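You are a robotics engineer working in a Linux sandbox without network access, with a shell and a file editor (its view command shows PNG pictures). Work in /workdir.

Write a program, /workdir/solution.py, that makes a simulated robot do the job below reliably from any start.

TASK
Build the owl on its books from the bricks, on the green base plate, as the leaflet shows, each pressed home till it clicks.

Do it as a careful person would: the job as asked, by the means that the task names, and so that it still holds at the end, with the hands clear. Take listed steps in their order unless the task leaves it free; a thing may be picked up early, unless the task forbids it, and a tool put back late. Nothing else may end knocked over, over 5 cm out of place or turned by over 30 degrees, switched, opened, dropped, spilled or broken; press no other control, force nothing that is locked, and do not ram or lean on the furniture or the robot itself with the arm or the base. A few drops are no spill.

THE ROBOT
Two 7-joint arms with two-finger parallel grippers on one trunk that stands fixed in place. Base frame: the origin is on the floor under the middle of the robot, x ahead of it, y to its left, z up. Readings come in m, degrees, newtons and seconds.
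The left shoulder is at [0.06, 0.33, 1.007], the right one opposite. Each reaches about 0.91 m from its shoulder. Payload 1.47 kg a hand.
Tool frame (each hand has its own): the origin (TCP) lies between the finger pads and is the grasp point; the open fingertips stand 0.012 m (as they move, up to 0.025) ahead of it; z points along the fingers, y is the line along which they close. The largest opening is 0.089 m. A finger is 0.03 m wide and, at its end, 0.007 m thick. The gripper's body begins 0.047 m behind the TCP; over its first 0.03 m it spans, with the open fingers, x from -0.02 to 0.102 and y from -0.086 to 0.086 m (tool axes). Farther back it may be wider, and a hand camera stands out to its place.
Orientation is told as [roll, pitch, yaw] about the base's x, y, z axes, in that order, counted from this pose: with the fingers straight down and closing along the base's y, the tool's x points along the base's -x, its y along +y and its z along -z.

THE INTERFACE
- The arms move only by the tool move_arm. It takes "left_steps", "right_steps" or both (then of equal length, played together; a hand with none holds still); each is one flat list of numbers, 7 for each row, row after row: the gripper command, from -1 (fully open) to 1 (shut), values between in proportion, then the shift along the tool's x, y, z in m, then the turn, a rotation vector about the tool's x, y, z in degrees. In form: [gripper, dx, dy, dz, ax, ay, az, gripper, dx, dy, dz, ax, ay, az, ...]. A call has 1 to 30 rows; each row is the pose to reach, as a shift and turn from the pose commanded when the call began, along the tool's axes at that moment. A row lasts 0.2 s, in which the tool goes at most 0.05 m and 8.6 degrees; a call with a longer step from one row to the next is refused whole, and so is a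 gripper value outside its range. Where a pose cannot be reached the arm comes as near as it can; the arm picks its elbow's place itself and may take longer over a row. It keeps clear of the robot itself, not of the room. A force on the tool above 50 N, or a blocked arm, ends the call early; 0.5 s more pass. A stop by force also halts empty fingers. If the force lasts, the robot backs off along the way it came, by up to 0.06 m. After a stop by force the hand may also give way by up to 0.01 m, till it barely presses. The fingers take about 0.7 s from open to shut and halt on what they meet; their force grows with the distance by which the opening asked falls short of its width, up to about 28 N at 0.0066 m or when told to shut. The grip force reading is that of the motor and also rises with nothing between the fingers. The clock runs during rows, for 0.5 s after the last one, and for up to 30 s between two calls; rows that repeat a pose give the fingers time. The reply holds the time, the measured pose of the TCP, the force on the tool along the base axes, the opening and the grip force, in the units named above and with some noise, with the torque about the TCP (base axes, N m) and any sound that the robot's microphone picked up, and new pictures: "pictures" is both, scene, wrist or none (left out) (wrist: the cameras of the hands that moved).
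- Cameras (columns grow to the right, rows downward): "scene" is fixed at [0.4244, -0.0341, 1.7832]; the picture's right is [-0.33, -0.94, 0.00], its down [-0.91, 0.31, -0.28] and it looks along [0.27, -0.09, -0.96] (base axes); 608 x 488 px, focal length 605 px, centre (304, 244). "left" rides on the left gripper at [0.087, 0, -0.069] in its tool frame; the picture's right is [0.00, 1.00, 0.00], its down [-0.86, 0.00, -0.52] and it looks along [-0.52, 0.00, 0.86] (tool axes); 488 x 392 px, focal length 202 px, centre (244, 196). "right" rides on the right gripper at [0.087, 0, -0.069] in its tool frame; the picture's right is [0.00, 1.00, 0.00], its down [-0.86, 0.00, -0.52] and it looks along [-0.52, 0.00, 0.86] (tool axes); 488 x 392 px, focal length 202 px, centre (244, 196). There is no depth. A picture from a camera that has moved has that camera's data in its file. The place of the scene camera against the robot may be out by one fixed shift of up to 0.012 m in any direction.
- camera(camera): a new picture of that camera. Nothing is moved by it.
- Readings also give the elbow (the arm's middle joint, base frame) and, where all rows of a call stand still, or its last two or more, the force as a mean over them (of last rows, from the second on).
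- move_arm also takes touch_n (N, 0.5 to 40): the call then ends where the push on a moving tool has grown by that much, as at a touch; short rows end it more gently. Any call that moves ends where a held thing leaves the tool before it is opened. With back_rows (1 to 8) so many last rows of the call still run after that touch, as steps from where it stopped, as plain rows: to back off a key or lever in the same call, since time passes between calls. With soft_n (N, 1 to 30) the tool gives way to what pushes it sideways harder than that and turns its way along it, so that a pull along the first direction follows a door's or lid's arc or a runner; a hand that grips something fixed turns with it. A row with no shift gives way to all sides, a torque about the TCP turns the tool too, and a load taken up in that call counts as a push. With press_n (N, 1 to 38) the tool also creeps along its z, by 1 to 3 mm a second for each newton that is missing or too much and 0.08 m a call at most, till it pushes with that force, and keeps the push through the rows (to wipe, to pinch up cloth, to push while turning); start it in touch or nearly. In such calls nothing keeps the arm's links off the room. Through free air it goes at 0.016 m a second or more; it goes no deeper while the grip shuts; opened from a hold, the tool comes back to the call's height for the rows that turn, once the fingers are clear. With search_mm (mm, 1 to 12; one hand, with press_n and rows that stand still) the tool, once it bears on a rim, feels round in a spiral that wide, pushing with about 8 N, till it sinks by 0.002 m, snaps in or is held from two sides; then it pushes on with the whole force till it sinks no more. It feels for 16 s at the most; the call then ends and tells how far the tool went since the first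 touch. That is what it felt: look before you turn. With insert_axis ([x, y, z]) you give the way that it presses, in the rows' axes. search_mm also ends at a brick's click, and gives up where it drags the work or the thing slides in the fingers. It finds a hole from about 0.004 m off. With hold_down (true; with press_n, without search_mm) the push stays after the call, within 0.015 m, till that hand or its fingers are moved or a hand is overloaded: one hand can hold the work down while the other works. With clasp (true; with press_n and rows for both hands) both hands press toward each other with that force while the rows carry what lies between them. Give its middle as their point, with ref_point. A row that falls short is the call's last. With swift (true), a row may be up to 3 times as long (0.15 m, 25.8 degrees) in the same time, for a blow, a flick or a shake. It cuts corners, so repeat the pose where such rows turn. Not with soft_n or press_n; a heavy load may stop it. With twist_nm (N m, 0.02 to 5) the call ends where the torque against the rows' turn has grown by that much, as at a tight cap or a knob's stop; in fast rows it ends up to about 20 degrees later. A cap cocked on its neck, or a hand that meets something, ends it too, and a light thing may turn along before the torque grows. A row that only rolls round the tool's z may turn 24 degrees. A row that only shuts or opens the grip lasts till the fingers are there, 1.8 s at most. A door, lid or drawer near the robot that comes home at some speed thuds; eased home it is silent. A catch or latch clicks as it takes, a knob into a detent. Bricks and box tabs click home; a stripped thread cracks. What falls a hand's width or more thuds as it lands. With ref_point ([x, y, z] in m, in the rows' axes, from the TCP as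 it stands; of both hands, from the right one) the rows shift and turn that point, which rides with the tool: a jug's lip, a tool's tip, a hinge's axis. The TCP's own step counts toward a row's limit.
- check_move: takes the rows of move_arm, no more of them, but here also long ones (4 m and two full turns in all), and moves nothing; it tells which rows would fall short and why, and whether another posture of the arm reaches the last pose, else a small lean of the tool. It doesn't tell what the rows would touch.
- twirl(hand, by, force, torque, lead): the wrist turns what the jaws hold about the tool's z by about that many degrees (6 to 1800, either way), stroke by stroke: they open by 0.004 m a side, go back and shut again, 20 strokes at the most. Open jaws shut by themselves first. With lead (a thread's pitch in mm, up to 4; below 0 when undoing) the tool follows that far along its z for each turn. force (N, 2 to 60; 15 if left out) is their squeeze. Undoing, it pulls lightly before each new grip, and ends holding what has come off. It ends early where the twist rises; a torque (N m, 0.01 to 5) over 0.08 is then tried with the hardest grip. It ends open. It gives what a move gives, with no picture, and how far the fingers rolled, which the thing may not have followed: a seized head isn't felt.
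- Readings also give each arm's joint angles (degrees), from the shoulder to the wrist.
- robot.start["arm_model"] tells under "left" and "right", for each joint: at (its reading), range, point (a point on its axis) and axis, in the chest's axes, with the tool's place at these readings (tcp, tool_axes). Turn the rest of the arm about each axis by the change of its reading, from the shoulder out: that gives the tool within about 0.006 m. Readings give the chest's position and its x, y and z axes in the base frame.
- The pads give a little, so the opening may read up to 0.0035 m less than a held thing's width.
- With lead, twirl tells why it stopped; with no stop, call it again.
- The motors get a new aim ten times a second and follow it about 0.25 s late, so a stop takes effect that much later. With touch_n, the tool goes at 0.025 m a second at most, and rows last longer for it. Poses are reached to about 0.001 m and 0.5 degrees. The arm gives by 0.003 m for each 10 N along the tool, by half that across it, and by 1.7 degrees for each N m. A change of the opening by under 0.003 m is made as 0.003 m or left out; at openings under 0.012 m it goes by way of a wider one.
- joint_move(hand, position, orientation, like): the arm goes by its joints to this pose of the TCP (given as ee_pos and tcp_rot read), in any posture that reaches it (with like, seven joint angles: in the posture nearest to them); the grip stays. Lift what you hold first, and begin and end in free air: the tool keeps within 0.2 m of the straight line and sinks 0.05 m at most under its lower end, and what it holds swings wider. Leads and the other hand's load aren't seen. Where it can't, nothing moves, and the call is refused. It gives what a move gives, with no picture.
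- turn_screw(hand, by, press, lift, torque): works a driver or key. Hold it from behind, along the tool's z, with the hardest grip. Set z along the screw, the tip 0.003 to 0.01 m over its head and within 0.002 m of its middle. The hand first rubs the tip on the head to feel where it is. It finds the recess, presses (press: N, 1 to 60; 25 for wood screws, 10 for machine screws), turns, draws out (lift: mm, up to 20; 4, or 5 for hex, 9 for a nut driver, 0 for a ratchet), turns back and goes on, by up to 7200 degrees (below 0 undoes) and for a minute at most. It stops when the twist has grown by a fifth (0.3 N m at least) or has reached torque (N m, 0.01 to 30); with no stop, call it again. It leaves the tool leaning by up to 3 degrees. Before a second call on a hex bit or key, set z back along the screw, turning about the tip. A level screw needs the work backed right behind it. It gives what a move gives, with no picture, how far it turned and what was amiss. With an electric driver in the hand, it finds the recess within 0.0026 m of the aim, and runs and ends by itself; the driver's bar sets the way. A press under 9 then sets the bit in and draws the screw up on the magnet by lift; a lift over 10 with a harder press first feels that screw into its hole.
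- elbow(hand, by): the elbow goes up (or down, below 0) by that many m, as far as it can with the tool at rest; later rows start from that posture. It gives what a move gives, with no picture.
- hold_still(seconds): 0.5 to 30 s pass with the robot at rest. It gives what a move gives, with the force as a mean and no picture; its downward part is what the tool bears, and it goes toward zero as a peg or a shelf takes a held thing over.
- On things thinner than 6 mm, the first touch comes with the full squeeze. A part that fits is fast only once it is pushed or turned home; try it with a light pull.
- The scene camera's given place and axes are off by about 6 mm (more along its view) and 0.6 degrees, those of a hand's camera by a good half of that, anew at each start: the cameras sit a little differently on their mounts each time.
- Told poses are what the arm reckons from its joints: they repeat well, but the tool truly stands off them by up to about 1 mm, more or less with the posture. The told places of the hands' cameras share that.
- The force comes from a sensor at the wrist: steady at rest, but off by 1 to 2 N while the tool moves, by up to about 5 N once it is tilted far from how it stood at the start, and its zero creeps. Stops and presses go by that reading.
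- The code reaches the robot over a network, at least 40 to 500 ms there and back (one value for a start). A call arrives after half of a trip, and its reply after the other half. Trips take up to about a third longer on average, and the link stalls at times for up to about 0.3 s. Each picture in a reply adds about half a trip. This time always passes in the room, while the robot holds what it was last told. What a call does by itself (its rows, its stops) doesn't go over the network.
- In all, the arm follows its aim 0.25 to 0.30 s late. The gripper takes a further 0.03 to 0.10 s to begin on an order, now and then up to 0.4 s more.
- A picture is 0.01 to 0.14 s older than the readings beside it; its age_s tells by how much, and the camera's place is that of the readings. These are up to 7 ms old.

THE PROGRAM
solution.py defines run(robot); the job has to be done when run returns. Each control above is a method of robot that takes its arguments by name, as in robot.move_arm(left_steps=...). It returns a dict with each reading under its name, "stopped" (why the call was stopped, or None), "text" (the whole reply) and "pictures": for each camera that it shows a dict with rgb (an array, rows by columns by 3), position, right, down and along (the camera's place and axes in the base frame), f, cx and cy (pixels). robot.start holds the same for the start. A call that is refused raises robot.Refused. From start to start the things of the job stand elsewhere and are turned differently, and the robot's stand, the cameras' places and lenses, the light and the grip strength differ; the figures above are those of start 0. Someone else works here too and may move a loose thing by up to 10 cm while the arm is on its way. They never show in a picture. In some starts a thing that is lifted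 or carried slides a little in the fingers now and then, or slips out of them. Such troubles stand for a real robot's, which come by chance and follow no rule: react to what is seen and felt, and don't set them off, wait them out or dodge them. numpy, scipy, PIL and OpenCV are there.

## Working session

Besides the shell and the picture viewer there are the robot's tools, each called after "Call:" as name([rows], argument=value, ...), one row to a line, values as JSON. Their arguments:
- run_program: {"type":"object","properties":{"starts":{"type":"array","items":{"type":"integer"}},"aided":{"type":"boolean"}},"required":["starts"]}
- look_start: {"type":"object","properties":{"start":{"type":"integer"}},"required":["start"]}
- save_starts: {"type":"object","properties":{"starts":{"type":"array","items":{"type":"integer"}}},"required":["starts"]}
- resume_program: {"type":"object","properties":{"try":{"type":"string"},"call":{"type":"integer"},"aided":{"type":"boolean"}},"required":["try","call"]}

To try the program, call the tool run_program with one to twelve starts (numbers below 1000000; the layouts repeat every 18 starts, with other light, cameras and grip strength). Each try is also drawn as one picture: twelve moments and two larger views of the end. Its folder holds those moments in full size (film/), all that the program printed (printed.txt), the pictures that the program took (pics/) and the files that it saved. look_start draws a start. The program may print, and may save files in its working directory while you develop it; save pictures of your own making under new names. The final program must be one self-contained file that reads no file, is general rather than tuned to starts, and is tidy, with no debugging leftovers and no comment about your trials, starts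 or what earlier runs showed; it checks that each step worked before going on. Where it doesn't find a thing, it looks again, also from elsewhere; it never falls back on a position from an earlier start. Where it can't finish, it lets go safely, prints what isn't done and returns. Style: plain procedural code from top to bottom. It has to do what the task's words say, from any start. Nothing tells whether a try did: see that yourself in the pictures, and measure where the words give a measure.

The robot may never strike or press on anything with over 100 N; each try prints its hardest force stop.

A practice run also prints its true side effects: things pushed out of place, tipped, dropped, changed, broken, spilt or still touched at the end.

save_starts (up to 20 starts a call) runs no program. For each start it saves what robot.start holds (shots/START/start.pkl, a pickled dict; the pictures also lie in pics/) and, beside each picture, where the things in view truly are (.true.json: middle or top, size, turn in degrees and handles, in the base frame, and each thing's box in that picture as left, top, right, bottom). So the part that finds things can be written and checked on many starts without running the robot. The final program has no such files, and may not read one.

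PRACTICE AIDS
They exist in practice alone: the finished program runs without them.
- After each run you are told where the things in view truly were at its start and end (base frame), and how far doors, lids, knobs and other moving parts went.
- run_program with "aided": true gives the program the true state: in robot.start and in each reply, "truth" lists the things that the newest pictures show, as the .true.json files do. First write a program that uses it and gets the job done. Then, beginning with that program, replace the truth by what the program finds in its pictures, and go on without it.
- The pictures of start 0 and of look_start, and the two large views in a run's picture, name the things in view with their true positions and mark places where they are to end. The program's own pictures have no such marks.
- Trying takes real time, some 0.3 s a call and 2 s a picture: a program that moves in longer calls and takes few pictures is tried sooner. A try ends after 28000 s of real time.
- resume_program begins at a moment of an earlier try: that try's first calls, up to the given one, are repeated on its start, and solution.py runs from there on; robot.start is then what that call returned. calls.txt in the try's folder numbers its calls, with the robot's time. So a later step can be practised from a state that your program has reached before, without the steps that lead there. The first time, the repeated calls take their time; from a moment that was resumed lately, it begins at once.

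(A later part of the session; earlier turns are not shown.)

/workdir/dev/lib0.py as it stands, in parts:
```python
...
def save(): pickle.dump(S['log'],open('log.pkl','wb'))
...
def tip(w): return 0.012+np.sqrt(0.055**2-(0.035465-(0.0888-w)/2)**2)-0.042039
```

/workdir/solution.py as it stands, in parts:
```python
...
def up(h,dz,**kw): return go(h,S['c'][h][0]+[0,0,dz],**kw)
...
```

```bash
cd /workdir; sed -e "s/{'left_mean.*//" -e "s/{'stopped.*//" runs/004_start1/printed.txt | cut -c1-200 | grep -v '^left_\|^right_\|^chest' | head -62 | sed -e 's/stopped in row.*/STOP/' -e 's/ T \[[^]]*\]//' ; cat > dev/mont.py <<'E'
import pickle, numpy as np, cv2, sys
from PIL import Image
def mont(ims,cols=4,out='tmp/m.png'):
    ims=list(ims); ims+=[ims[0]*0]*(-len(ims)%cols)
    Image.fromarray(np.vstack([np.hstack(ims[i:i+cols]) for i in range(0,len(ims),cols)])).save(out)
if __name__=='__main__':
    L=pickle.load(open(sys.argv[1]+'/log.pkl','rb'))
    idx=[int(a) for a in sys.argv[2:]] or range(len(L))
    ims=[]
    for i in idx:
        im=L[i]['pic']['rgb'].copy(); cv2.putText(im,f"{i} {L[i]['tag']}",(5,15),0,.5,(255,0,255),1); ims.append(im)
    mont(ims)
E
python3 dev/mont.py runs/004_start1 0 3 7 8 10 11 12 14
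```

```text
 t 2.2 p [0.3498 0.2999 1.0493] err mm [-0.2 -0.1 -0.7] deg [-0.1 -0.3  0.2] F [0.2, -0.2, 0.0] w 0.0888 0.1 j7 -102.3 None {}
 t 5.3 p [ 0.43   -0.17    1.0001] err mm [0.  0.  0.1] deg [ 0.1 -0.2  0.2] F [0.1, 0.5, -0.2] w 0.0888 0.0 j7 -80.1 None 
sync t 6.4 p [ 0.43   -0.17    1.0001] err mm [0.  0.  0.1] deg [ 0.1 -0.2  0.2] F [0.1, 0.4, -0.2] w 0.0888 0.1 j7 -80.1 None 
 t 8.7 p [ 0.3999 -0.0499  0.8502] err mm [-0.1  0.1  0.2] deg [-0.1  0.2 -0.1] F [0.2, 0.0, 0.0] w 0.0888 0.0 j7 -72.3 None 
open t 10.3 p [ 0.3999 -0.0501  0.7799] err mm [-0.1 -0.1 -0.1] deg [-0.1  0.2 -0.1] F [0.2, 0.0, -0.1] w 0.0888 0.0 j7 -77.6 None 
touch t 13.8 p [ 0.4    -0.0498  0.7571] err mm [ 0.   0.2 17.1] deg [-0.1  0.2 -0.1] F [-0.2, -0.2, 0.4] w 0.0888 0.1 j7 -79.4 STOP
tip 0.0121 0.011999479694203972
 t 15.1 p [ 0.3998 -0.0498  0.7672] err mm [-0.2  0.   0.1] deg [-0.1  0.2 -0.1] F [0.0, 0.2, -0.5] w 0.0888 0.0 j7 -78.5 None 
sync t 16.2 p [ 0.3998 -0.0498  0.7671] err mm [-0.2  0.   0. ] deg [-0.1  0.2 -0.1] F [0.2, 0.3, -0.4] w 0.0888 0.0 j7 -78.5 None 
open t 17.7 p [ 0.3997 -0.0498  0.7796] err mm [-0.3  0.2 -0.4] deg [0. 0. 0.] F [-0.2, -0.2, -0.3] w 0.064 0.1 j7 -77.4 None 
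touch t 20.3 p [ 0.4    -0.0501  0.765 ] err mm [ 0.  -0.1 25. ] deg [0. 0. 0.] F [-0.4, -0.1, 0.1] w 0.064 0.1 j7 -78.5 STOP
tip 0.020000000000000018 0.019891008762266398
 t 21.6 p [ 0.4    -0.0501  0.7752] err mm [0.  0.  0.2] deg [0. 0. 0.] F [0.0, 0.0, -0.4] w 0.064 0.0 j7 -77.7 None 
sync t 22.7 p [ 0.3999 -0.05    0.7751] err mm [-0.1  0.1  0.1] deg [0. 0. 0.] F [0.1, 0.1, -0.4] w 0.064 0.1 j7 -77.7 None 
open t 24.2 p [ 0.4    -0.0504  0.7798] err mm [ 0.  -0.4 -0.2] deg [0. 0. 0.] F [0.1, 0.2, -0.6] w 0.0481 0.2 j7 -77.2 None 
touch t 26.4 p [ 0.4    -0.0502  0.768 ] err mm [ 0.  -0.2 28. ] deg [0. 0. 0.] F [0.1, 0.5, 0.0] w 0.0481 0.5 j7 -78.1 STOP
tip 0.02300000000000002 0.02284329169580305
 t 27.6 p [ 0.4001 -0.0504  0.7782] err mm [ 0.1 -0.2  0.2] deg [-0.1 -0.   0. ] F [0.0, -0.1, 0.1] w 0.0481 0.1 j7 -77.3 None 
sync t 28.7 p [ 0.4001 -0.0503  0.7781] err mm [ 0.1 -0.1  0.1] deg [-0.1 -0.   0. ] F [-0.1, 0.0, 0.1] w 0.0481 0.2 j7 -77.3 None 
open t 30.2 p [ 0.3999 -0.0493  0.7802] err mm [-0.1  0.7  0.2] deg [ 0.1  0.  -0. ] F [-0.2, 0.1, -0.2] w 0.0319 0.1 j7 -77.0 None 
touch t 32.3 p [ 0.4003 -0.0494  0.7697] err mm [ 0.3  0.6 29.7] deg [0. 0. 0.] F [-0.1, 0.1, 0.5] w 0.0319 0.1 j7 -77.8 STOP
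tip 0.024700000000000055 0.024511799948305067
 t 33.6 p [ 0.4001 -0.0498  0.7801] err mm [-0.2 -0.4  0.4] deg [0. 0. 0.] F [0.0, 0.5, -0.3] w 0.0319 0.1 j7 -76.9 None 
sync t 34.7 p [ 0.4001 -0.0498  0.78  ] err mm [-0.2 -0.4  0.3] deg [0. 0. 0.] F [-0.1, 0.6, -0.3] w 0.0319 0.1 j7 -76.9 None 
open t 36.3 p [ 0.4001 -0.0498  0.78  ] err mm [0.1 0.2 0. ] deg [0. 0. 0.] F [0.1, 0.5, -0.2] w 0.016 0.0 j7 -76.9 None 
touch t 38.3 p [ 0.3999 -0.0496  0.77  ] err mm [-0.1  0.4 30. ] deg [ 0.1  0.  -0. ] F [-0.2, 0.0, 0.2] w 0.016 0.0 j7 -77.6 STOP
tip 0.025000000000000022 0.02495305192571013
 t 39.6 p [ 0.3996 -0.0497  0.7799] err mm [-0.3 -0.1 -0.1] deg [ 0.1  0.  -0. ] F [-0.2, 0.5, -0.4] w 0.016 0.0 j7 -76.8 None 
sync t 40.7 p [ 0.3997 -0.0497  0.7799] err mm [-0.2 -0.1 -0.1] deg [0. 0. 0.] F [0.0, 0.5, -0.5] w 0.016 0.0 j7 -76.8 None 
open t 42.4 p [ 0.3998 -0.0508  0.7806] err mm [-0.2 -0.8  0.6] deg [0. 0. 0.] F [-0.2, 0.2, -0.3] w 0.0 19.2 j7 -76.8 None 
touch t 44.5 p [ 0.4004 -0.0506  0.7693] err mm [ 0.4 -0.6 29.3] deg [ 0.1  0.1 -0. ] F [-0.3, 0.4, 0.1] w 0.0 18.7 j7 -77.7 STOP
tip 0.02429999999999999 0.024230381560876472
 t 45.8 p [ 0.4    -0.0505  0.7797] err mm [-0.4  0.1  0.4] deg [ 0.1  0.  -0. ] F [-0.3, 0.4, -0.1] w 0.0 18.3 j7 -76.8 None 
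sync t 46.9 p [ 0.4    -0.0505  0.7796] err mm [-0.4  0.1  0.3] deg [0. 0. 0.] F [-0.1, 0.3, -0.2] w 0.0 18.7 j7 -76.8 None 
cal t 49.0 p [0.4977 0.0324 0.7996] err mm [-0.3  0.4 -0.4] deg [-0.1  0.2 -0. ] F [-0.1, 0.0, -0.1] w 0.0888 0.0 j7 -59.0 None 
cal t 50.8 p [0.498  0.032  0.8797] err mm [ 0.   0.  -0.3] deg [0.1 0.  0.1] F [0.5, 0.1, -0.2] w 0.0888 0.1 j7 -57.6 None 
cal t 53.4 p [0.4985 0.0319 0.8197] err mm [ 0.5 -0.1 -0.3] deg [0.1 0.1 0.1] F [-0.2, 0.5, 0.3] w 0.0888 0.1 j7 -17.1 None 
cal t 56.0 p [0.4879 0.0322 0.7996] err mm [-0.1  0.2 -0.4] deg [-0.1 -0.1  0.1] F [0.1, 0.2, -0.3] w 0.0888 0.0 j7 23.6 None 
cal t 58.0 p [0.4784 0.0316 0.8995] err mm [ 0.4 -0.4 -0.5] deg [-0.1 -0.1  0.1] F [-0.2, 0.0, -0.1] w 0.0888 0.1 j7 28.8 None 
cal t 60.7 p [0.4979 0.0319 0.8197] err mm [-0.1 -0.1 -0.3] deg [-0.  0. -0.] F [-0.2, -0.1, 0.0] w 0.0888 0.0 j7 64.8 None 
cal t 63.3 p [0.498  0.032  0.7995] err mm [ 0.   0.  -0.5] deg [-0.   0.   0.1] F [-0.3, 0.0, 0.1] w 0.0888 0.1 j7 105.1 None 
cal t 65.5 p [0.4982 0.0317 0.9498] err mm [ 0.2 -0.3 -0.2] deg [-0.   0.   0.1] F [-0.2, 0.2, -0.2] w 0.0888 0.1 j7 111.8 None 
 t 68.8 p [0.4984 0.032  0.9498] err mm [ 0.4  0.  -0.2] deg [ 0.  -0.   0.1] F [-0.1, 0.0, 0.2] w 0.0888 0.1 j7 28.1 None {}
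 t 72.2 p [ 0.4318 -0.1839  0.8195] err mm [-0.2  0.1 -0.5] deg [0.1 0.1 0. ] F [-0.1, 0.1, 0.1] w 0.0888 0.1 j7 -67.3 None 
 t 74.7 p [ 0.4316 -0.1842  0.7768] err mm [-0.4 -0.2 -0.7] deg [0.1 0.1 0. ] F [-0.2, 0.1, 0.3] w 0.05 0.0 j7 -76.6 None 
grip t 76.7 p [ 0.4317 -0.1841  0.7769] err mm [-0.3 -0.1 -0.6] deg [0.1 0.1 0. ] F [-0.1, 0.1, 0.7] w 0.0315 22.3 j7 -76.6 None 
 t 78.3 p [ 0.4319 -0.1838  0.8273] err mm [-0.1  0.2 -0.2] deg [0.1 0.1 0. ] F [0.2, 0.4, -0.5] w 0.0315 23.3 j7 -66.3 None 
 t 80.3 p [0.4989 0.0083 0.8235] err mm [ 0.5  0.3 -0.4] deg [ 0.  -0.2 -0.2] F [-0.3, 0.2, 0.1] w 0.0315 22.8 j7 -66.3 None {}
 t 82.4 p [0.4983 0.0083 0.7919] err mm [-0.1  0.3 -0. ] deg [ 0.2  0.1 -0.2] F [-0.1, 0.7, -0.1] w 0.0315 22.8 j7 -67.8 None 
seat z 0.7839053468656468
touch t 84.3 p [0.4983 0.0082 0.7891] err mm [-0.1  0.2  8.2] deg [ 0.2  0.1 -0.1] F [0.0, 0.1, -0.5] w 0.0315 22.8 j7 -68.8 STOP
press t 99.7 p [0.5013 0.0048 0.7853] err mm [ 3.  -3.4 -3.8] deg [ 0.1  0.3 -2.2] F [0.2, 0.4, -0.6] w 0.0315 22.9 j7 -66.1 STOP
clock: 99.7
right joints allow a turn about the tool's z of: [260.0, -160.0]
the right tool went since the first touch: [0.0026, -0.0035, -0.0033]
heard: click
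STOP
lift t 103.1 p [0.502  0.0051 0.805 ] err mm [ 0.7  0.3 -0.3] deg [ 0.1  0.2 -2.2] F [0.0, 0.4, -0.8] w 0.0315 23.1 j7 -65.1 None 
sync t 104.3 p [0.502  0.005  0.8049] err mm [ 0.7  0.2 -0.4] deg [ 0.1  0.2 -2.2] F [0.0, 0.4, -0.9] w 0.0315 23.2 j7 -65.1 None 
 t 107.0 p [0.4311 0.0047 0.805 ] err mm [-0.9 -0.3  0.1] deg [0. 0. 0.] F [0.1, 0.3, -0.5] w 0.0315 23.4 j7 -58.3 None 
down t 110.2 p [0.4316 0.0049 0.7851] err mm [-0.4 -0.1 10.2] deg [0. 0. 0.] F [-0.1, 0.5, 0.5] w 0.0315 22.9 j7 -60.5 STOP
 t 111.9 p [0.4315 0.0049 0.7851] err mm [-0.1  0.   0. ] deg [0. 0. 0.] F [-0.1, 0.4, 0.0] w 0.0496 0.1 j7 -60.5 None 
```

View /workdir/tmp/m.png

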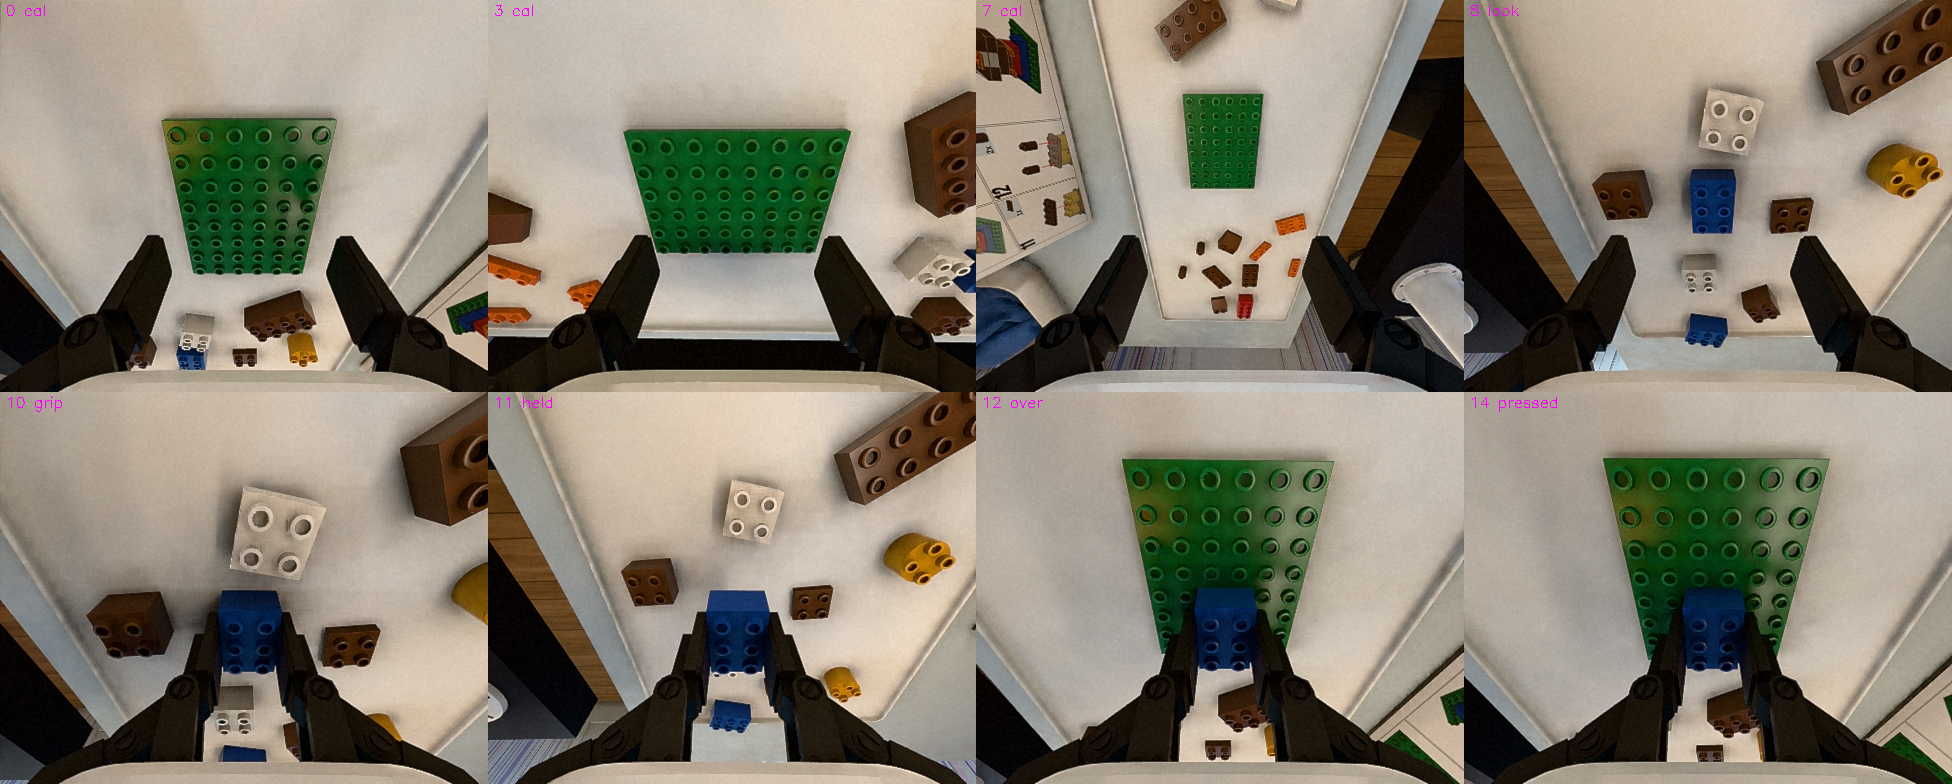

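```bash
cd /workdir
cat > tmp/b.py <<'E'
import pickle, numpy as np, cv2,sys
sys.path.insert(0,'dev')
from mont import mont
L=pickle.load(open('runs/004_start1/log.pkl','rb'))
def c(i,u,v,r=60,g=0.7):
    im=L[i]['pic']['rgb'][v-r:v+r,u-r:u+r]
    return (255*(cv2.resize(im,(480,480),interpolation=cv2.INTER_CUBIC)/255.)**g).astype('u1')
mont([c(10,275,140,g=1.3),c(10,250,240),c(8,428,170),c(12,290,110),c(3,60,250),c(10,130,235)],3)
E
python3 tmp/b.py
```

```text
(no output)
```

View /workdir/tmp/m.png

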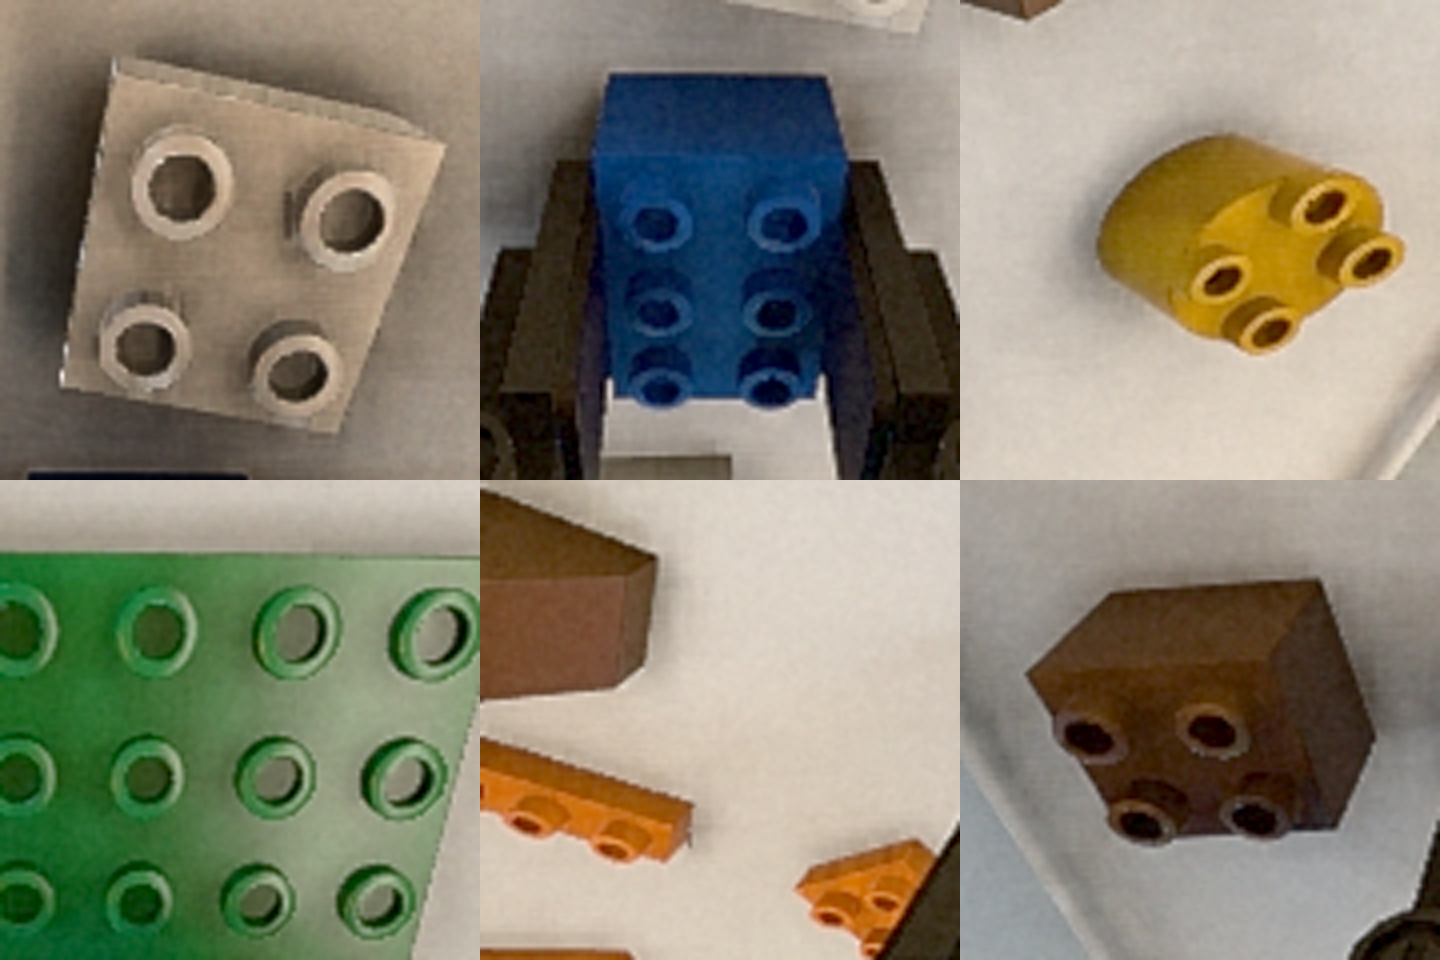

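```bash
cd /workdir; cat > tmp/b.py <<'E'
import pickle, numpy as np, cv2,sys,json
sys.path.insert(0,'dev')
from mont import mont
ims=[]
for s in range(18):
    d=pickle.load(open(f'shots/{s}/start.pkl','rb')); p=d['pictures']['scene']
    k=0.003
    X,Y=np.meshgrid(np.arange(1.05,0.25,-k),np.arange(0.7,-0.75,-k),indexing='ij')
    P=np.stack([X,Y,X*0+0.748],-1)-p['position']
    z=P@p['along']; u=p['cx']+p['f']*(P@p['right'])/z; v=p['cy']+p['f']*(P@p['down'])/z
    im=cv2.remap(p['rgb'],u.astype('f4'),v.astype('f4'),cv2.INTER_LINEAR)
    for y in(.33,-.33): cv2.circle(im,(int((0.7-y)/k),int((1.05-.06)/k)),int(.71/k),(255,0,255),1)
    cv2.putText(im,str(s),(5,25),0,1,(255,255,0),2); ims.append(im)
    allt={}
    for c in ['scene','left','right']:
        for t in json.load(open(f'shots/{s}/pics/000_{c}.true.json'))['things']: allt[(t['name'],tuple(t['centre']))]=t
    z0=[t for t in allt.values() if 'base' in t['name']][0]['foot_top_z'][0]
    print(s,[(t['name'],t['tilt'],round(t['foot_top_z'][0]-z0,3)) for t in allt.values() if t['tilt'] or abs(t['foot_top_z'][0]-z0)>.0015],'far',sum(np.hypot(t['centre'][0]-.06,abs(t['centre'][1])-.33)>.71 for t in allt.values()),max(np.hypot(t['centre'][0]-.06,abs(t['centre'][1])-.33) for t in allt.values()).round(3))
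mont(ims,4)
E
python3 tmp/b.py
```

```text
0 [] far 1 0.723
1 [] far 0 0.53
2 [] far 5 0.804
3 [('brown two-by-two sloped brick', 0, -0.005)] far 0 0.686
4 [] far 3 0.782
5 [] far 0 0.653
6 [('orange one-by-three building plate', 0, -0.005)] far 1 0.766
7 [] far 3 0.806
8 [] far 4 0.773
9 [] far 2 0.719
10 [('red two-by-four brick', 0, -0.005)] far 4 0.782
11 [] far 4 0.79
12 [] far 0 0.653
13 [] far 0 0.638
14 [] far 0 0.604
15 [] far 0 0.626
16 [] far 4 0.775
17 [] far 0 0.641
```

View /workdir/tmp/m.png

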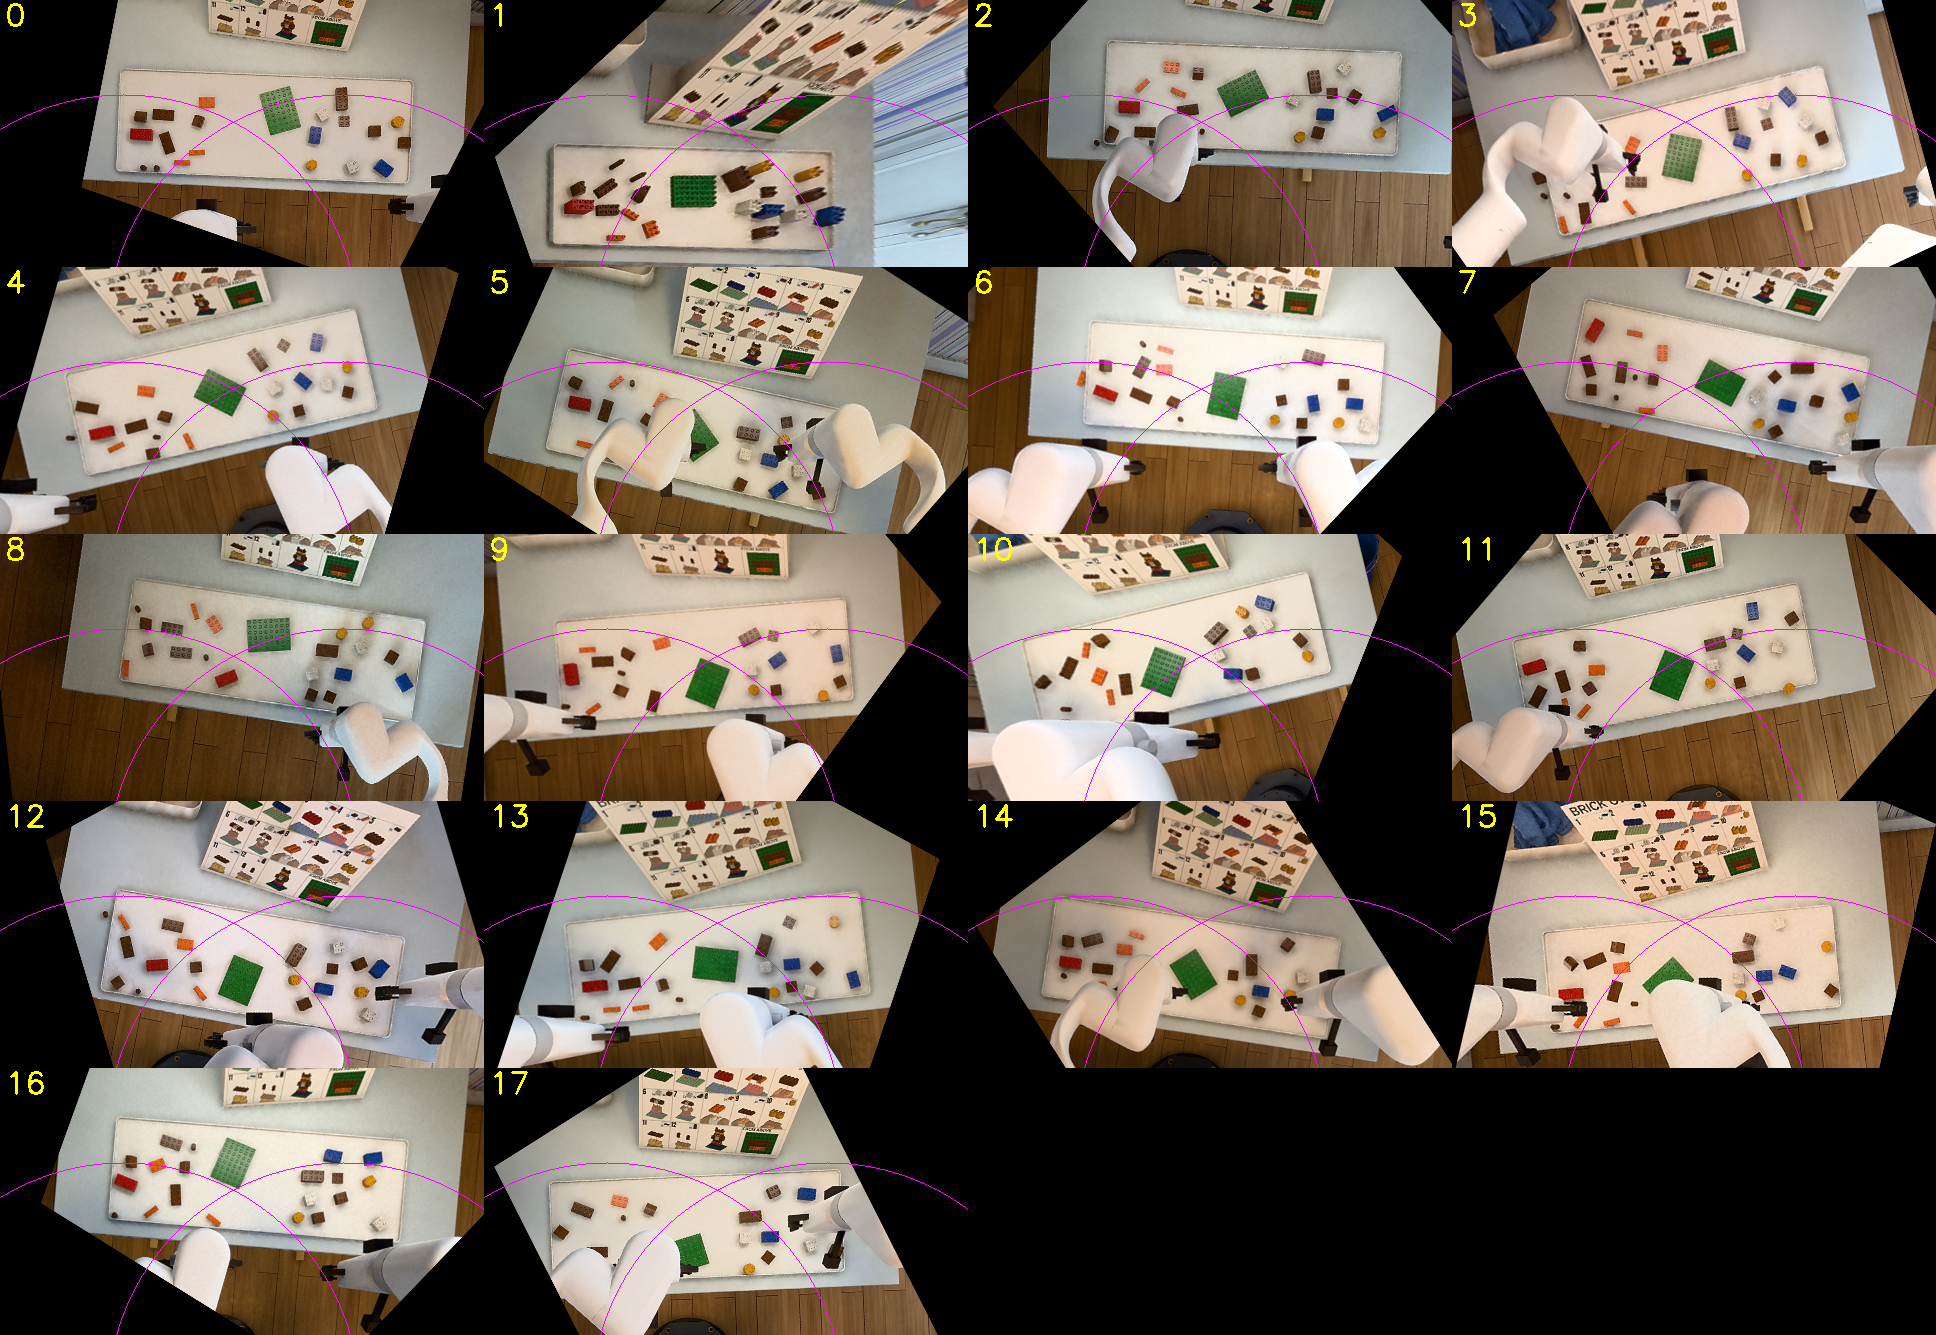

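```bash
cd /workdir
cat > dev/collect.py <<'E'
import numpy as np, pickle, cv2, time
from scipy.spatial.transform import Rotation
SHOULDER={'left':np.array([.06,.33,1.007]),'right':np.array([.06,-.33,1.007])}
CAM=np.array([0.087,0,-0.069])
def wrap(a,p=360): return (a+p/2)%p-p/2
def axes(h,t=0): return Rotation.from_euler('yz',[t,h+180],degrees=True).as_matrix()@np.diag([-1.,1,-1])
S={}
def pose(h):
    r=S['r']; return np.array(r[h+'_ee_pos']), Rotation.from_euler('xyz',r[h+'_tcp_rot'],degrees=True).as_matrix()@np.diag([-1.,1,-1])
def bearing(h,p,R):
    d=p-0.247*R[:,2]-SHOULDER[h]; return np.degrees(np.arctan2(d[1],d[0]))
def stretch(h,p,R):
    d=p-0.247*R[:,2]-SHOULDER[h]; a=d@R[:,2]
    return np.hypot(a,np.linalg.norm(d-a*R[:,2])-0.076)
def go(h,p,head,lean=0,w=0.0888,hold=2,step=0.045,**kw):
    p=np.array(p,float); p0,R0=pose(h)
    b0=bearing(h,p0,R0); rel=wrap(np.degrees(np.arctan2(R0[0,1],-R0[1,1]))-b0)
    j=S['r'][h+'_joint angles'][6]*(1 if h=='left' else -1)
    h0=b0+j+wrap(rel-j); l0=np.degrees(np.arcsin(R0[2,0]))
    b1=bearing(h,p,axes(head,lean)); h1=b1+wrap(head-b1)
    n=int(max(1,np.ceil(np.linalg.norm(p-p0)/step),np.ceil(np.hypot(h1-h0,lean-l0)/7)))
    way=[(p0+(p-p0)*s,axes(h0+(h1-h0)*s,l0+(lean-l0)*s)) for s in np.arange(1,n+1)/n]
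    for i in range(0,n,22):
        p0,R0=pose(h); part=way[i:i+22]; part+=part[-1:]*hold
        rows=[[1-2*w/0.0888,*(R0.T@(q-p0)),*Rotation.from_matrix(R0.T@R).as_rotvec(degrees=True)] for q,R in part]
        S['r']=S['robot'].move_arm(**{h+'_steps':np.ravel(rows).tolist()},**kw)
        if S['r']['stopped']: break
    q,R=pose(h)
    print(h,np.round(p,3),round(head),round(lean),'err',np.round((q-p)*1e3,1),np.round(Rotation.from_matrix(R@axes(head,lean).T).as_rotvec(degrees=True),1),'str %.3f rel %d'%(stretch(h,q,R),h1-b1),np.round(S['r'][h+'_joint angles']),S['r']['stopped'])
def snap(h,tag=''):
    r=S['robot'].camera(camera=h)
    S['log'].append(dict(tag=tag,hand=h,pic=r['pictures'][h],truth=r.get('truth'),read={k:v for k,v in S['r'].items() if k not in('pictures','truth')}))
def look(h,P,dist,rel=0,leans=(14,20,26,32,38,44),ray=17,tag=''):
    for lean in leans:
        d=P-SHOULDER[h]; head=np.degrees(np.arctan2(d[1],d[0]))+rel
        R=axes(head,lean); a=np.radians(31-ray)
        p=P-R@(CAM+dist*np.array([-np.sin(a),0,np.cos(a)]))
        if stretch(h,p,R)<0.635:
            go(h,p,head,lean); snap(h,tag); return
def run(robot):
    S.update(robot=robot,r=robot.start,log=[]); t0=time.time()
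    T=robot.start['truth']; B=np.array([t for t in T if 'base' in t['name']][0]['centre'])
    try:
        for h,s in(('left',1),('right',-1)):
            go(h,[0.3,s*0.6,1.08],s*50)
        snap('scene','scene')
        for h,s in(('left',1),('right',-1)):
            for dx,dy in((-.09,.38),(.07,.38),(.07,.17),(-.09,.17)):
                look(h,B+[dx,s*dy,0],0.28,tag='survey')
            for rel in(-50,0,50): look(h,B,0.18,rel,(0,7,14,20,26,32),ray=5,tag='base')
            mine=[t for t in T if (t['centre'][1]-B[1])*s>0.05 and ('white' in t['name'] or 'slope' in t['name'] or 'brown two-by-two b' in t['name'] and 'plate' in t['name'] or 'one-by' in t['name'])]
            for t in mine[:3]: look(h,np.array(t['centre']),0.16,0,(0,7,14,20,26,32),ray=0,tag=t['name'])
            go(h,[0.3,s*0.6,1.08],s*50)
    finally: pickle.dump(S['log'],open('log.pkl','wb'))
    print(time.time()-t0)
E
cp dev/collect.py solution.py
```

```text
(no output)
```

Call:
run_program(starts=[0,2,3,4,6,8,9,10,11,12,15,17], aided=true)

```text
start 0: the program ran to its end; ended at 78 s after 46 calls; force stops 0; side effects: none; picture: runs/005_start0/film.png
truly, at the start (base frame, m): green base plate middle [0.718, -0.129, 0.754], turned -165.0 degrees; blue two-by-three brick middle [0.642, -0.232, 0.761], turned -9.0 degrees; blue two-by-three brick middle [0.543, -0.436, 0.761], turned 52.0 degrees; red two-by-four brick middle [0.645, 0.285, 0.761], turned -93.0 degrees; orange one-by-three building plate middle [0.562, 0.166, 0.754], turned -91.0 degrees; brown two-by-two building plate middle [0.685, -0.321, 0.754], turned 91.0 degrees; orange one-by-three building plate middle [0.592, 0.121, 0.754], turned 93.0 degrees; brown two-by-four brick middle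 [0.75, -0.311, 0.761], turned 3.0 degrees; brown two-by-two brick middle [0.62, -0.498, 0.761], turned 88.0 degrees; white two-by-two brick middle [0.547, -0.343, 0.761], turned -70.0 degrees; brown two-by-two brick middle [0.653, -0.409, 0.761], turned 91.0 degrees; brown two-by-two sloped brick middle [0.7, 0.288, 0.761], turned -5.0 degrees; white two-by-two brick middle [0.703, -0.256, 0.761], turned 120.0 degrees; brown two-by-two sloped brick middle [0.685, 0.117, 0.761], turned 70.0 degrees; orange two-by-three building plate middle [0.742, 0.091, 0.754], turned 90.0 degrees; brown two-by-four building plate middle [0.621, 0.211, 0.754], turned -161.0 degrees
truly, at the end (base frame, m): green base plate middle [0.718, -0.129, 0.754], turned -165.0 degrees; blue two-by-three brick middle [0.642, -0.232, 0.761], turned -9.0 degrees; blue two-by-three brick middle [0.543, -0.436, 0.761], turned 52.0 degrees; red two-by-four brick middle [0.645, 0.285, 0.761], turned -93.0 degrees; orange one-by-three building plate middle [0.562, 0.166, 0.754], turned -91.0 degrees; brown two-by-two building plate middle [0.685, -0.321, 0.754], turned 91.0 degrees; orange one-by-three building plate middle [0.592, 0.121, 0.754], turned 93.0 degrees; brown two-by-four brick middle [0.75, -0.311, 0.761], turned 3.0 degrees; brown two-by-two brick middle [0.62, -0.498, 0.761], turned 88.0 degrees; white two-by-two brick middle [0.547, -0.343, 0.761], turned -70.0 degrees; brown two-by-two brick middle [0.653, -0.409, 0.761], turned 91.0 degrees; brown two-by-two sloped brick middle [0.7, 0.288, 0.761], turned -5.0 degrees; white two-by-two brick middle [0.703, -0.256, 0.761], turned 120.0 degrees; brown two-by-two sloped brick middle [0.685, 0.117, 0.761], turned 70.0 degrees; orange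 two-by-three building plate middle [0.742, 0.091, 0.754], turned 90.0 degrees; brown two-by-four building plate middle [0.621, 0.211, 0.754], turned -161.0 degrees
l 0 [ 14.  41.  13.  66. -10.  59.   5.] None
left [0.568 0.072 0.946] -27 14 err [0.1 0.7 0.1] [-0.1  0.2  0.2] str 0.465 rel 0 [ 10.  11.  17. 112.  -5.  44.   3.] None
left [ 0.713 -0.073  0.828] -85 32 err [ 0.4 -1.   0. ] [ 0.  -0.3 -0.1] str 0.624 rel -61 [  7.  66.  37.  55.  -7.  49. -62.] None
left [ 0.686 -0.106  0.838] -35 20 err [-0.9  0.2  0.3] [ 0.   0.2 -0.2] str 0.608 rel 0 [ 29.  54.   9.  64. -10.  43.   5.] None
left [ 0.664 -0.144  0.828] 15 32 err [ 0.8  0.5 -0.1] [-0.   0.1  0.4] str 0.625 rel 61 [ 54.  63. -19.  54. -15.  50.  71.] None
left [0.558 0.167 0.822] -18 0 err [ 0.7 -0.2  0.2] [-0.2 -0.3 -0.2] str 0.451 rel 0 [ 16.  21.   2. 115.  -1.  43.   0.] None
left [0.588 0.123 0.822] -21 0 err [ 0.6  0.5 -0.7] [0.2 0.2 0.2] str 0.496 rel 0 [ 19.  28.   3. 103.  -2.  48.   2.] None
left [0.695 0.288 0.829] -4 0 err [ 0.4 -0.4 -0.3] [ 0.   0.2 -0.4] str 0.566 rel 0 [ 6. 41. -3. 82.  2. 58. -2.] None
left [0.3  0.6  1.08] 50 0 err [-2.1 -1.6 -0.8] [-0.1 -0.2  0.2] str 0.426 rel 1 [-17. -26. -24. 121. -10.  83.  12.] None
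right [ 0.563 -0.489  0.946] -17 14 err [-0.1  0.5  0.7] [ 0.3 -0.1  0.2] str 0.426 rel 0 [-28.   3.  10. 121.  -0.  42.   0.] None
right [ 0.722 -0.493  0.946] -14 14 err [-0.  -0.8  0.4] [-0.2  0.  -0.2] str 0.572 rel 0 [-21.  33.  10.  80.  -7.  54.   4.] None
right [ 0.72  -0.302  0.946] 2 14 err [-0.1  0.5  0.2] [ 0.  -0.1  0.1] str 0.551 rel 0 [-12.  29.  18.  87. -11.  52.   6.] None
right [ 0.56  -0.303  0.946] 3 14 err [-0.1 -0.8 -0.1] [ 0.  -0.1 -0.2] str 0.400 rel 0 [-17.  -2.  20. 127.   1.  41.  -1.] None
right [ 0.711 -0.125  0.847] -33 0 err [-0.9  1.1  0.7] [0.  0.  0.1] str 0.613 rel -50 [  9.  52.  16.  61. -14.  69.  57.] None
right [ 0.71  -0.131  0.847] 17 0 err [-0.2  0.4 -0.6] [-0.1  0.1  0.2] str 0.610 rel 0 [  4.  52.  24.  62. -20.  69.   9.] None
right [ 0.715 -0.136  0.847] 67 0 err [ 0.1 -0.2 -0.2] [0.2 0.  0. ] str 0.613 rel 50 [ -1.  55.  33.  60. -28.  71. -38.] None
right [ 0.68  -0.321  0.822] 1 0 err [-0.7 -0.7  0.8] [0.  0.  0.1] str 0.547 rel 0 [-16.  40.  22.  88. -17.  56.  10.] None
right [ 0.542 -0.343  0.829] -2 0 err [-0.3  0.4 -0.5] [-0.1  0.  -0.2] str 0.412 rel 0 [-26.  15.  25. 124. -10.  42.   7.] None
right [ 0.698 -0.257  0.829] 7 0 err [ 0.1  1.1 -0. ] [-0.1 -0.  -0.3] str 0.571 rel 0 [ -9.  44.  22.  79. -18.  60.  10.] None
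right [ 0.3  -0.6   1.08] -50 0 err [ 2.1 -3.2 -0.6] [0.2 0.2 0.2] str 0.432 rel -1 [-50. -22.   1. 120.   0.  82.   1.] None
51.96914315223694

start 2: the program ran to its end; ended at 75 s after 42 calls; force stops 0; side effects: none; picture: runs/005_start2/film.png
truly, at the start (base frame, m): green base plate middle [0.736, -0.137, 0.747], turned -64.0 degrees; blue two-by-three brick middle [0.669, -0.38, 0.753], turned 86.0 degrees; blue two-by-three brick middle [0.67, -0.564, 0.753], turned 115.0 degrees; red two-by-four brick middle [0.697, 0.203, 0.753], turned -93.0 degrees; orange one-by-three building plate middle [0.763, 0.163, 0.747], turned -47.0 degrees; brown two-by-two building plate middle [0.733, -0.403, 0.747], turned 91.0 degrees; orange one-by-three building plate middle [0.74, 0.056, 0.747], turned 67.0 degrees; brown two-by-four brick middle [0.766, -0.349, 0.753], turned 7.0 degrees; brown two-by-two brick middle [0.614, -0.358, 0.753], turned 76.0 degrees; white two-by-two brick middle [0.804, -0.437, 0.753], turned 139.0 degrees; brown two-by-two brick middle [0.72, -0.466, 0.753], turned 148.0 degrees; brown two-by-two sloped brick middle [0.621, 0.254, 0.753], turned -115.0 degrees; white two-by-two brick middle [0.713, -0.285, 0.753], turned 157.0 degrees; brown two-by-two sloped brick middle [0.794, -0.003, 0.753], turned 175.0 degrees; orange two-by-three building plate middle [0.816, 0.075, 0.747], turned 83.0 degrees; brown two-by-four building plate middle [0.623, 0.157, 0.747], turned -92.0 degrees
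truly, at the end (base frame, m): green base plate middle [0.736, -0.137, 0.747], turned -64.0 degrees; blue two-by-three brick middle [0.669, -0.38, 0.753], turned 86.0 degrees; blue two-by-three brick middle [0.67, -0.564, 0.753], turned 115.0 degrees; red two-by-four brick middle [0.697, 0.203, 0.753], turned -93.0 degrees; orange one-by-three building plate middle [0.763, 0.163, 0.747], turned -47.0 degrees; brown two-by-two building plate middle [0.733, -0.403, 0.747], turned 91.0 degrees; orange one-by-three building plate middle [0.74, 0.056, 0.747], turned 67.0 degrees; brown two-by-four brick middle [0.766, -0.349, 0.753], turned 7.0 degrees; brown two-by-two brick middle [0.614, -0.358, 0.753], turned 76.0 degrees; white two-by-two brick middle [0.804, -0.437, 0.753], turned 139.0 degrees; brown two-by-two brick middle [0.72, -0.466, 0.753], turned 148.0 degrees; brown two-by-two sloped brick middle [0.621, 0.254, 0.753], turned -115.0 degrees; white two-by-two brick middle [0.713, -0.285, 0.753], turned 157.0 degrees; brown two-by-two sloped brick middle [0.794, -0.003, 0.753], turned 175.0 degrees; orange two-by-three building plate middle [0.816, 0.075, 0.747], turned 83.0 degrees; brown two-by-four building plate middle [0.623, 0.157, 0.747], turned -92.0 degrees
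.422 rel 0 [-14.   4.  22. 122.  -2.  40.   2.] None
left [0.739 0.251 0.939] -7 14 err [-0.7  0.4  0.3] [ 0.2 -0.   0. ] str 0.570 rel 0 [ -8.  35.  20.  80. -15.  54.   8.] None
left [0.743 0.058 0.939] -22 14 err [-0.2  0.1  0.6] [-0.3 -0.1 -0.1] str 0.620 rel 0 [ 10.  49.  22.  57. -19.  63.   8.] None
left [0.586 0.064 0.939] -27 14 err [ 0.  -0.6  0.3] [ 0.   0.1 -0. ] str 0.482 rel 0 [  1.  16.  28. 107. -11.  45.   8.] None
left [ 0.704 -0.115  0.831] -35 20 err [ 0.4  0.5 -0.2] [ 0.2  0.1 -0. ] str 0.628 rel 0 [ 24.  64.  23.  51. -26.  49.  10.] None
left [0.75  0.166 0.814] -13 7 err [ 0.1  0.1 -0.5] [-0.2 -0.1  0.1] str 0.605 rel 0 [  1.  55.  21.  65. -20.  56.   9.] None
left [0.728 0.061 0.814] -22 7 err [-0.4 -0.1  0.3] [ 0.2 -0.1 -0.2] str 0.616 rel 0 [ 10.  58.  22.  59. -21.  60.   9.] None
left [0.616 0.255 0.821] -8 0 err [-0.5 -0.  -0.1] [0.  0.  0.3] str 0.489 rel 0 [-11.  29.  20. 105. -13.  48.   9.] None
left [0.3  0.6  1.08] 50 0 err [ 0.9  0.7 -0.5] [-0.   0.1 -0.2] str 0.429 rel 1 [-44. -22.  -4. 120.  -2.  82.   3.] None
right [ 0.581 -0.496  0.939] -18 14 err [ 0.   0.5 -0.2] [-0.1 -0.1  0.2] str 0.441 rel 0 [-18.   7.   0. 118.  -0.  41.  -0.] None
right [ 0.74  -0.501  0.939] -14 14 err [-0.2 -0.2  1.4] [ 0.1 -0.2  0. ] str 0.588 rel 0 [-15.  37.   1.  73.  -1.  55.   0.] None
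right [ 0.738 -0.309  0.939] 2 14 err [ 0.4 -0.5 -0.5] [-0.2  0.2 -0. ] str 0.567 rel 0 [-5. 33.  8. 81. -6. 53.  3.] None
right [ 0.578 -0.31   0.939] 2 14 err [-0.   0.3 -0.3] [ 0.1 -0.1 -0.1] str 0.414 rel 0 [ -8.   2.  10. 124.  -0.  40.   0.] None
right [ 0.729 -0.132  0.84 ] -34 0 err [-0.5  0.6 -0.1] [0.1 0.1 0.1] str 0.627 rel -50 [13. 56.  7. 53. -6. 71. 53.] None
right [ 0.728 -0.139  0.84 ] 16 0 err [-0.  -0.5 -0.4] [ 0.   0.  -0.3] str 0.624 rel 0 [  8.  56.  15.  54. -13.  71.   6.] None
right [ 0.733 -0.144  0.84 ] 66 0 err [ 0.2 -0.1  0.4] [-0.  -0.1  0.4] str 0.627 rel 50 [  5.  58.  22.  52. -20.  72. -43.] None
right [ 0.728 -0.403  0.815] -6 0 err [-0.5  0.4 -0. ] [0.  0.1 0.2] str 0.599 rel 0 [-12.  50.  10.  68.  -8.  62.   4.] None
right [ 0.783 -0.434  0.818] -8 14 err [-0.4 -0.1 -0. ] [ 0.1 -0.  -0.1] str 0.598 rel 0 [-14.  52.   8.  69.  -9.  46.   4.] None
right [ 0.708 -0.285  0.821] 4 0 err [ 1.   0.1 -0.4] [-0.1 -0.  -0.1] str 0.578 rel 0 [ -4.  45.  12.  77. -10.  59.   6.] None
right [ 0.3  -0.6   1.08] -50 0 err [ 0.1 -0.1  0.5] [0.1 0.2 0.2] str 0.430 rel -1 [-37. -23.  -9. 120.  -4.  82.   5.] None
49.253777742385864

start 3: the program ran to its end; ended at 81 s after 46 calls; force stops 0; side effects: none; picture: runs/005_start3/film.png
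truly, at the start (base frame, m): green base plate middle [0.571, 0.02, 0.75], turned -13.0 degrees; blue two-by-three brick middle [0.615, -0.161, 0.756], turned 72.0 degrees; blue two-by-three brick middle [0.745, -0.297, 0.756], turned 42.0 degrees; red two-by-four brick middle [0.577, 0.317, 0.756], turned 28.0 degrees; orange one-by-three building plate middle [0.424, 0.178, 0.75], turned 37.0 degrees; brown two-by-two building plate middle [0.668, -0.235, 0.75], turned 107.0 degrees; orange one-by-three building plate middle [0.375, 0.375, 0.75], turned -165.0 degrees; brown two-by-four brick middle [0.682, -0.131, 0.756], turned -170.0 degrees; brown two-by-two brick middle [0.559, -0.261, 0.756], turned -2.0 degrees; white two-by-two brick middle [0.668, -0.349, 0.756], turned 44.0 degrees; brown two-by-two brick middle [0.622, -0.398, 0.756], turned 21.0 degrees; brown two-by-two sloped brick middle [0.467, 0.268, 0.756], turned 65.0 degrees; white two-by-two brick middle [0.723, -0.228, 0.756], turned -108.0 degrees; brown two-by-two sloped brick middle [0.514, 0.446, 0.751], turned -164.0 degrees; orange two-by-three building plate middle [0.609, 0.167, 0.75], turned 155.0 degrees; brown two-by-four building plate middle [0.499, 0.157, 0.75], turned 89.0 degrees
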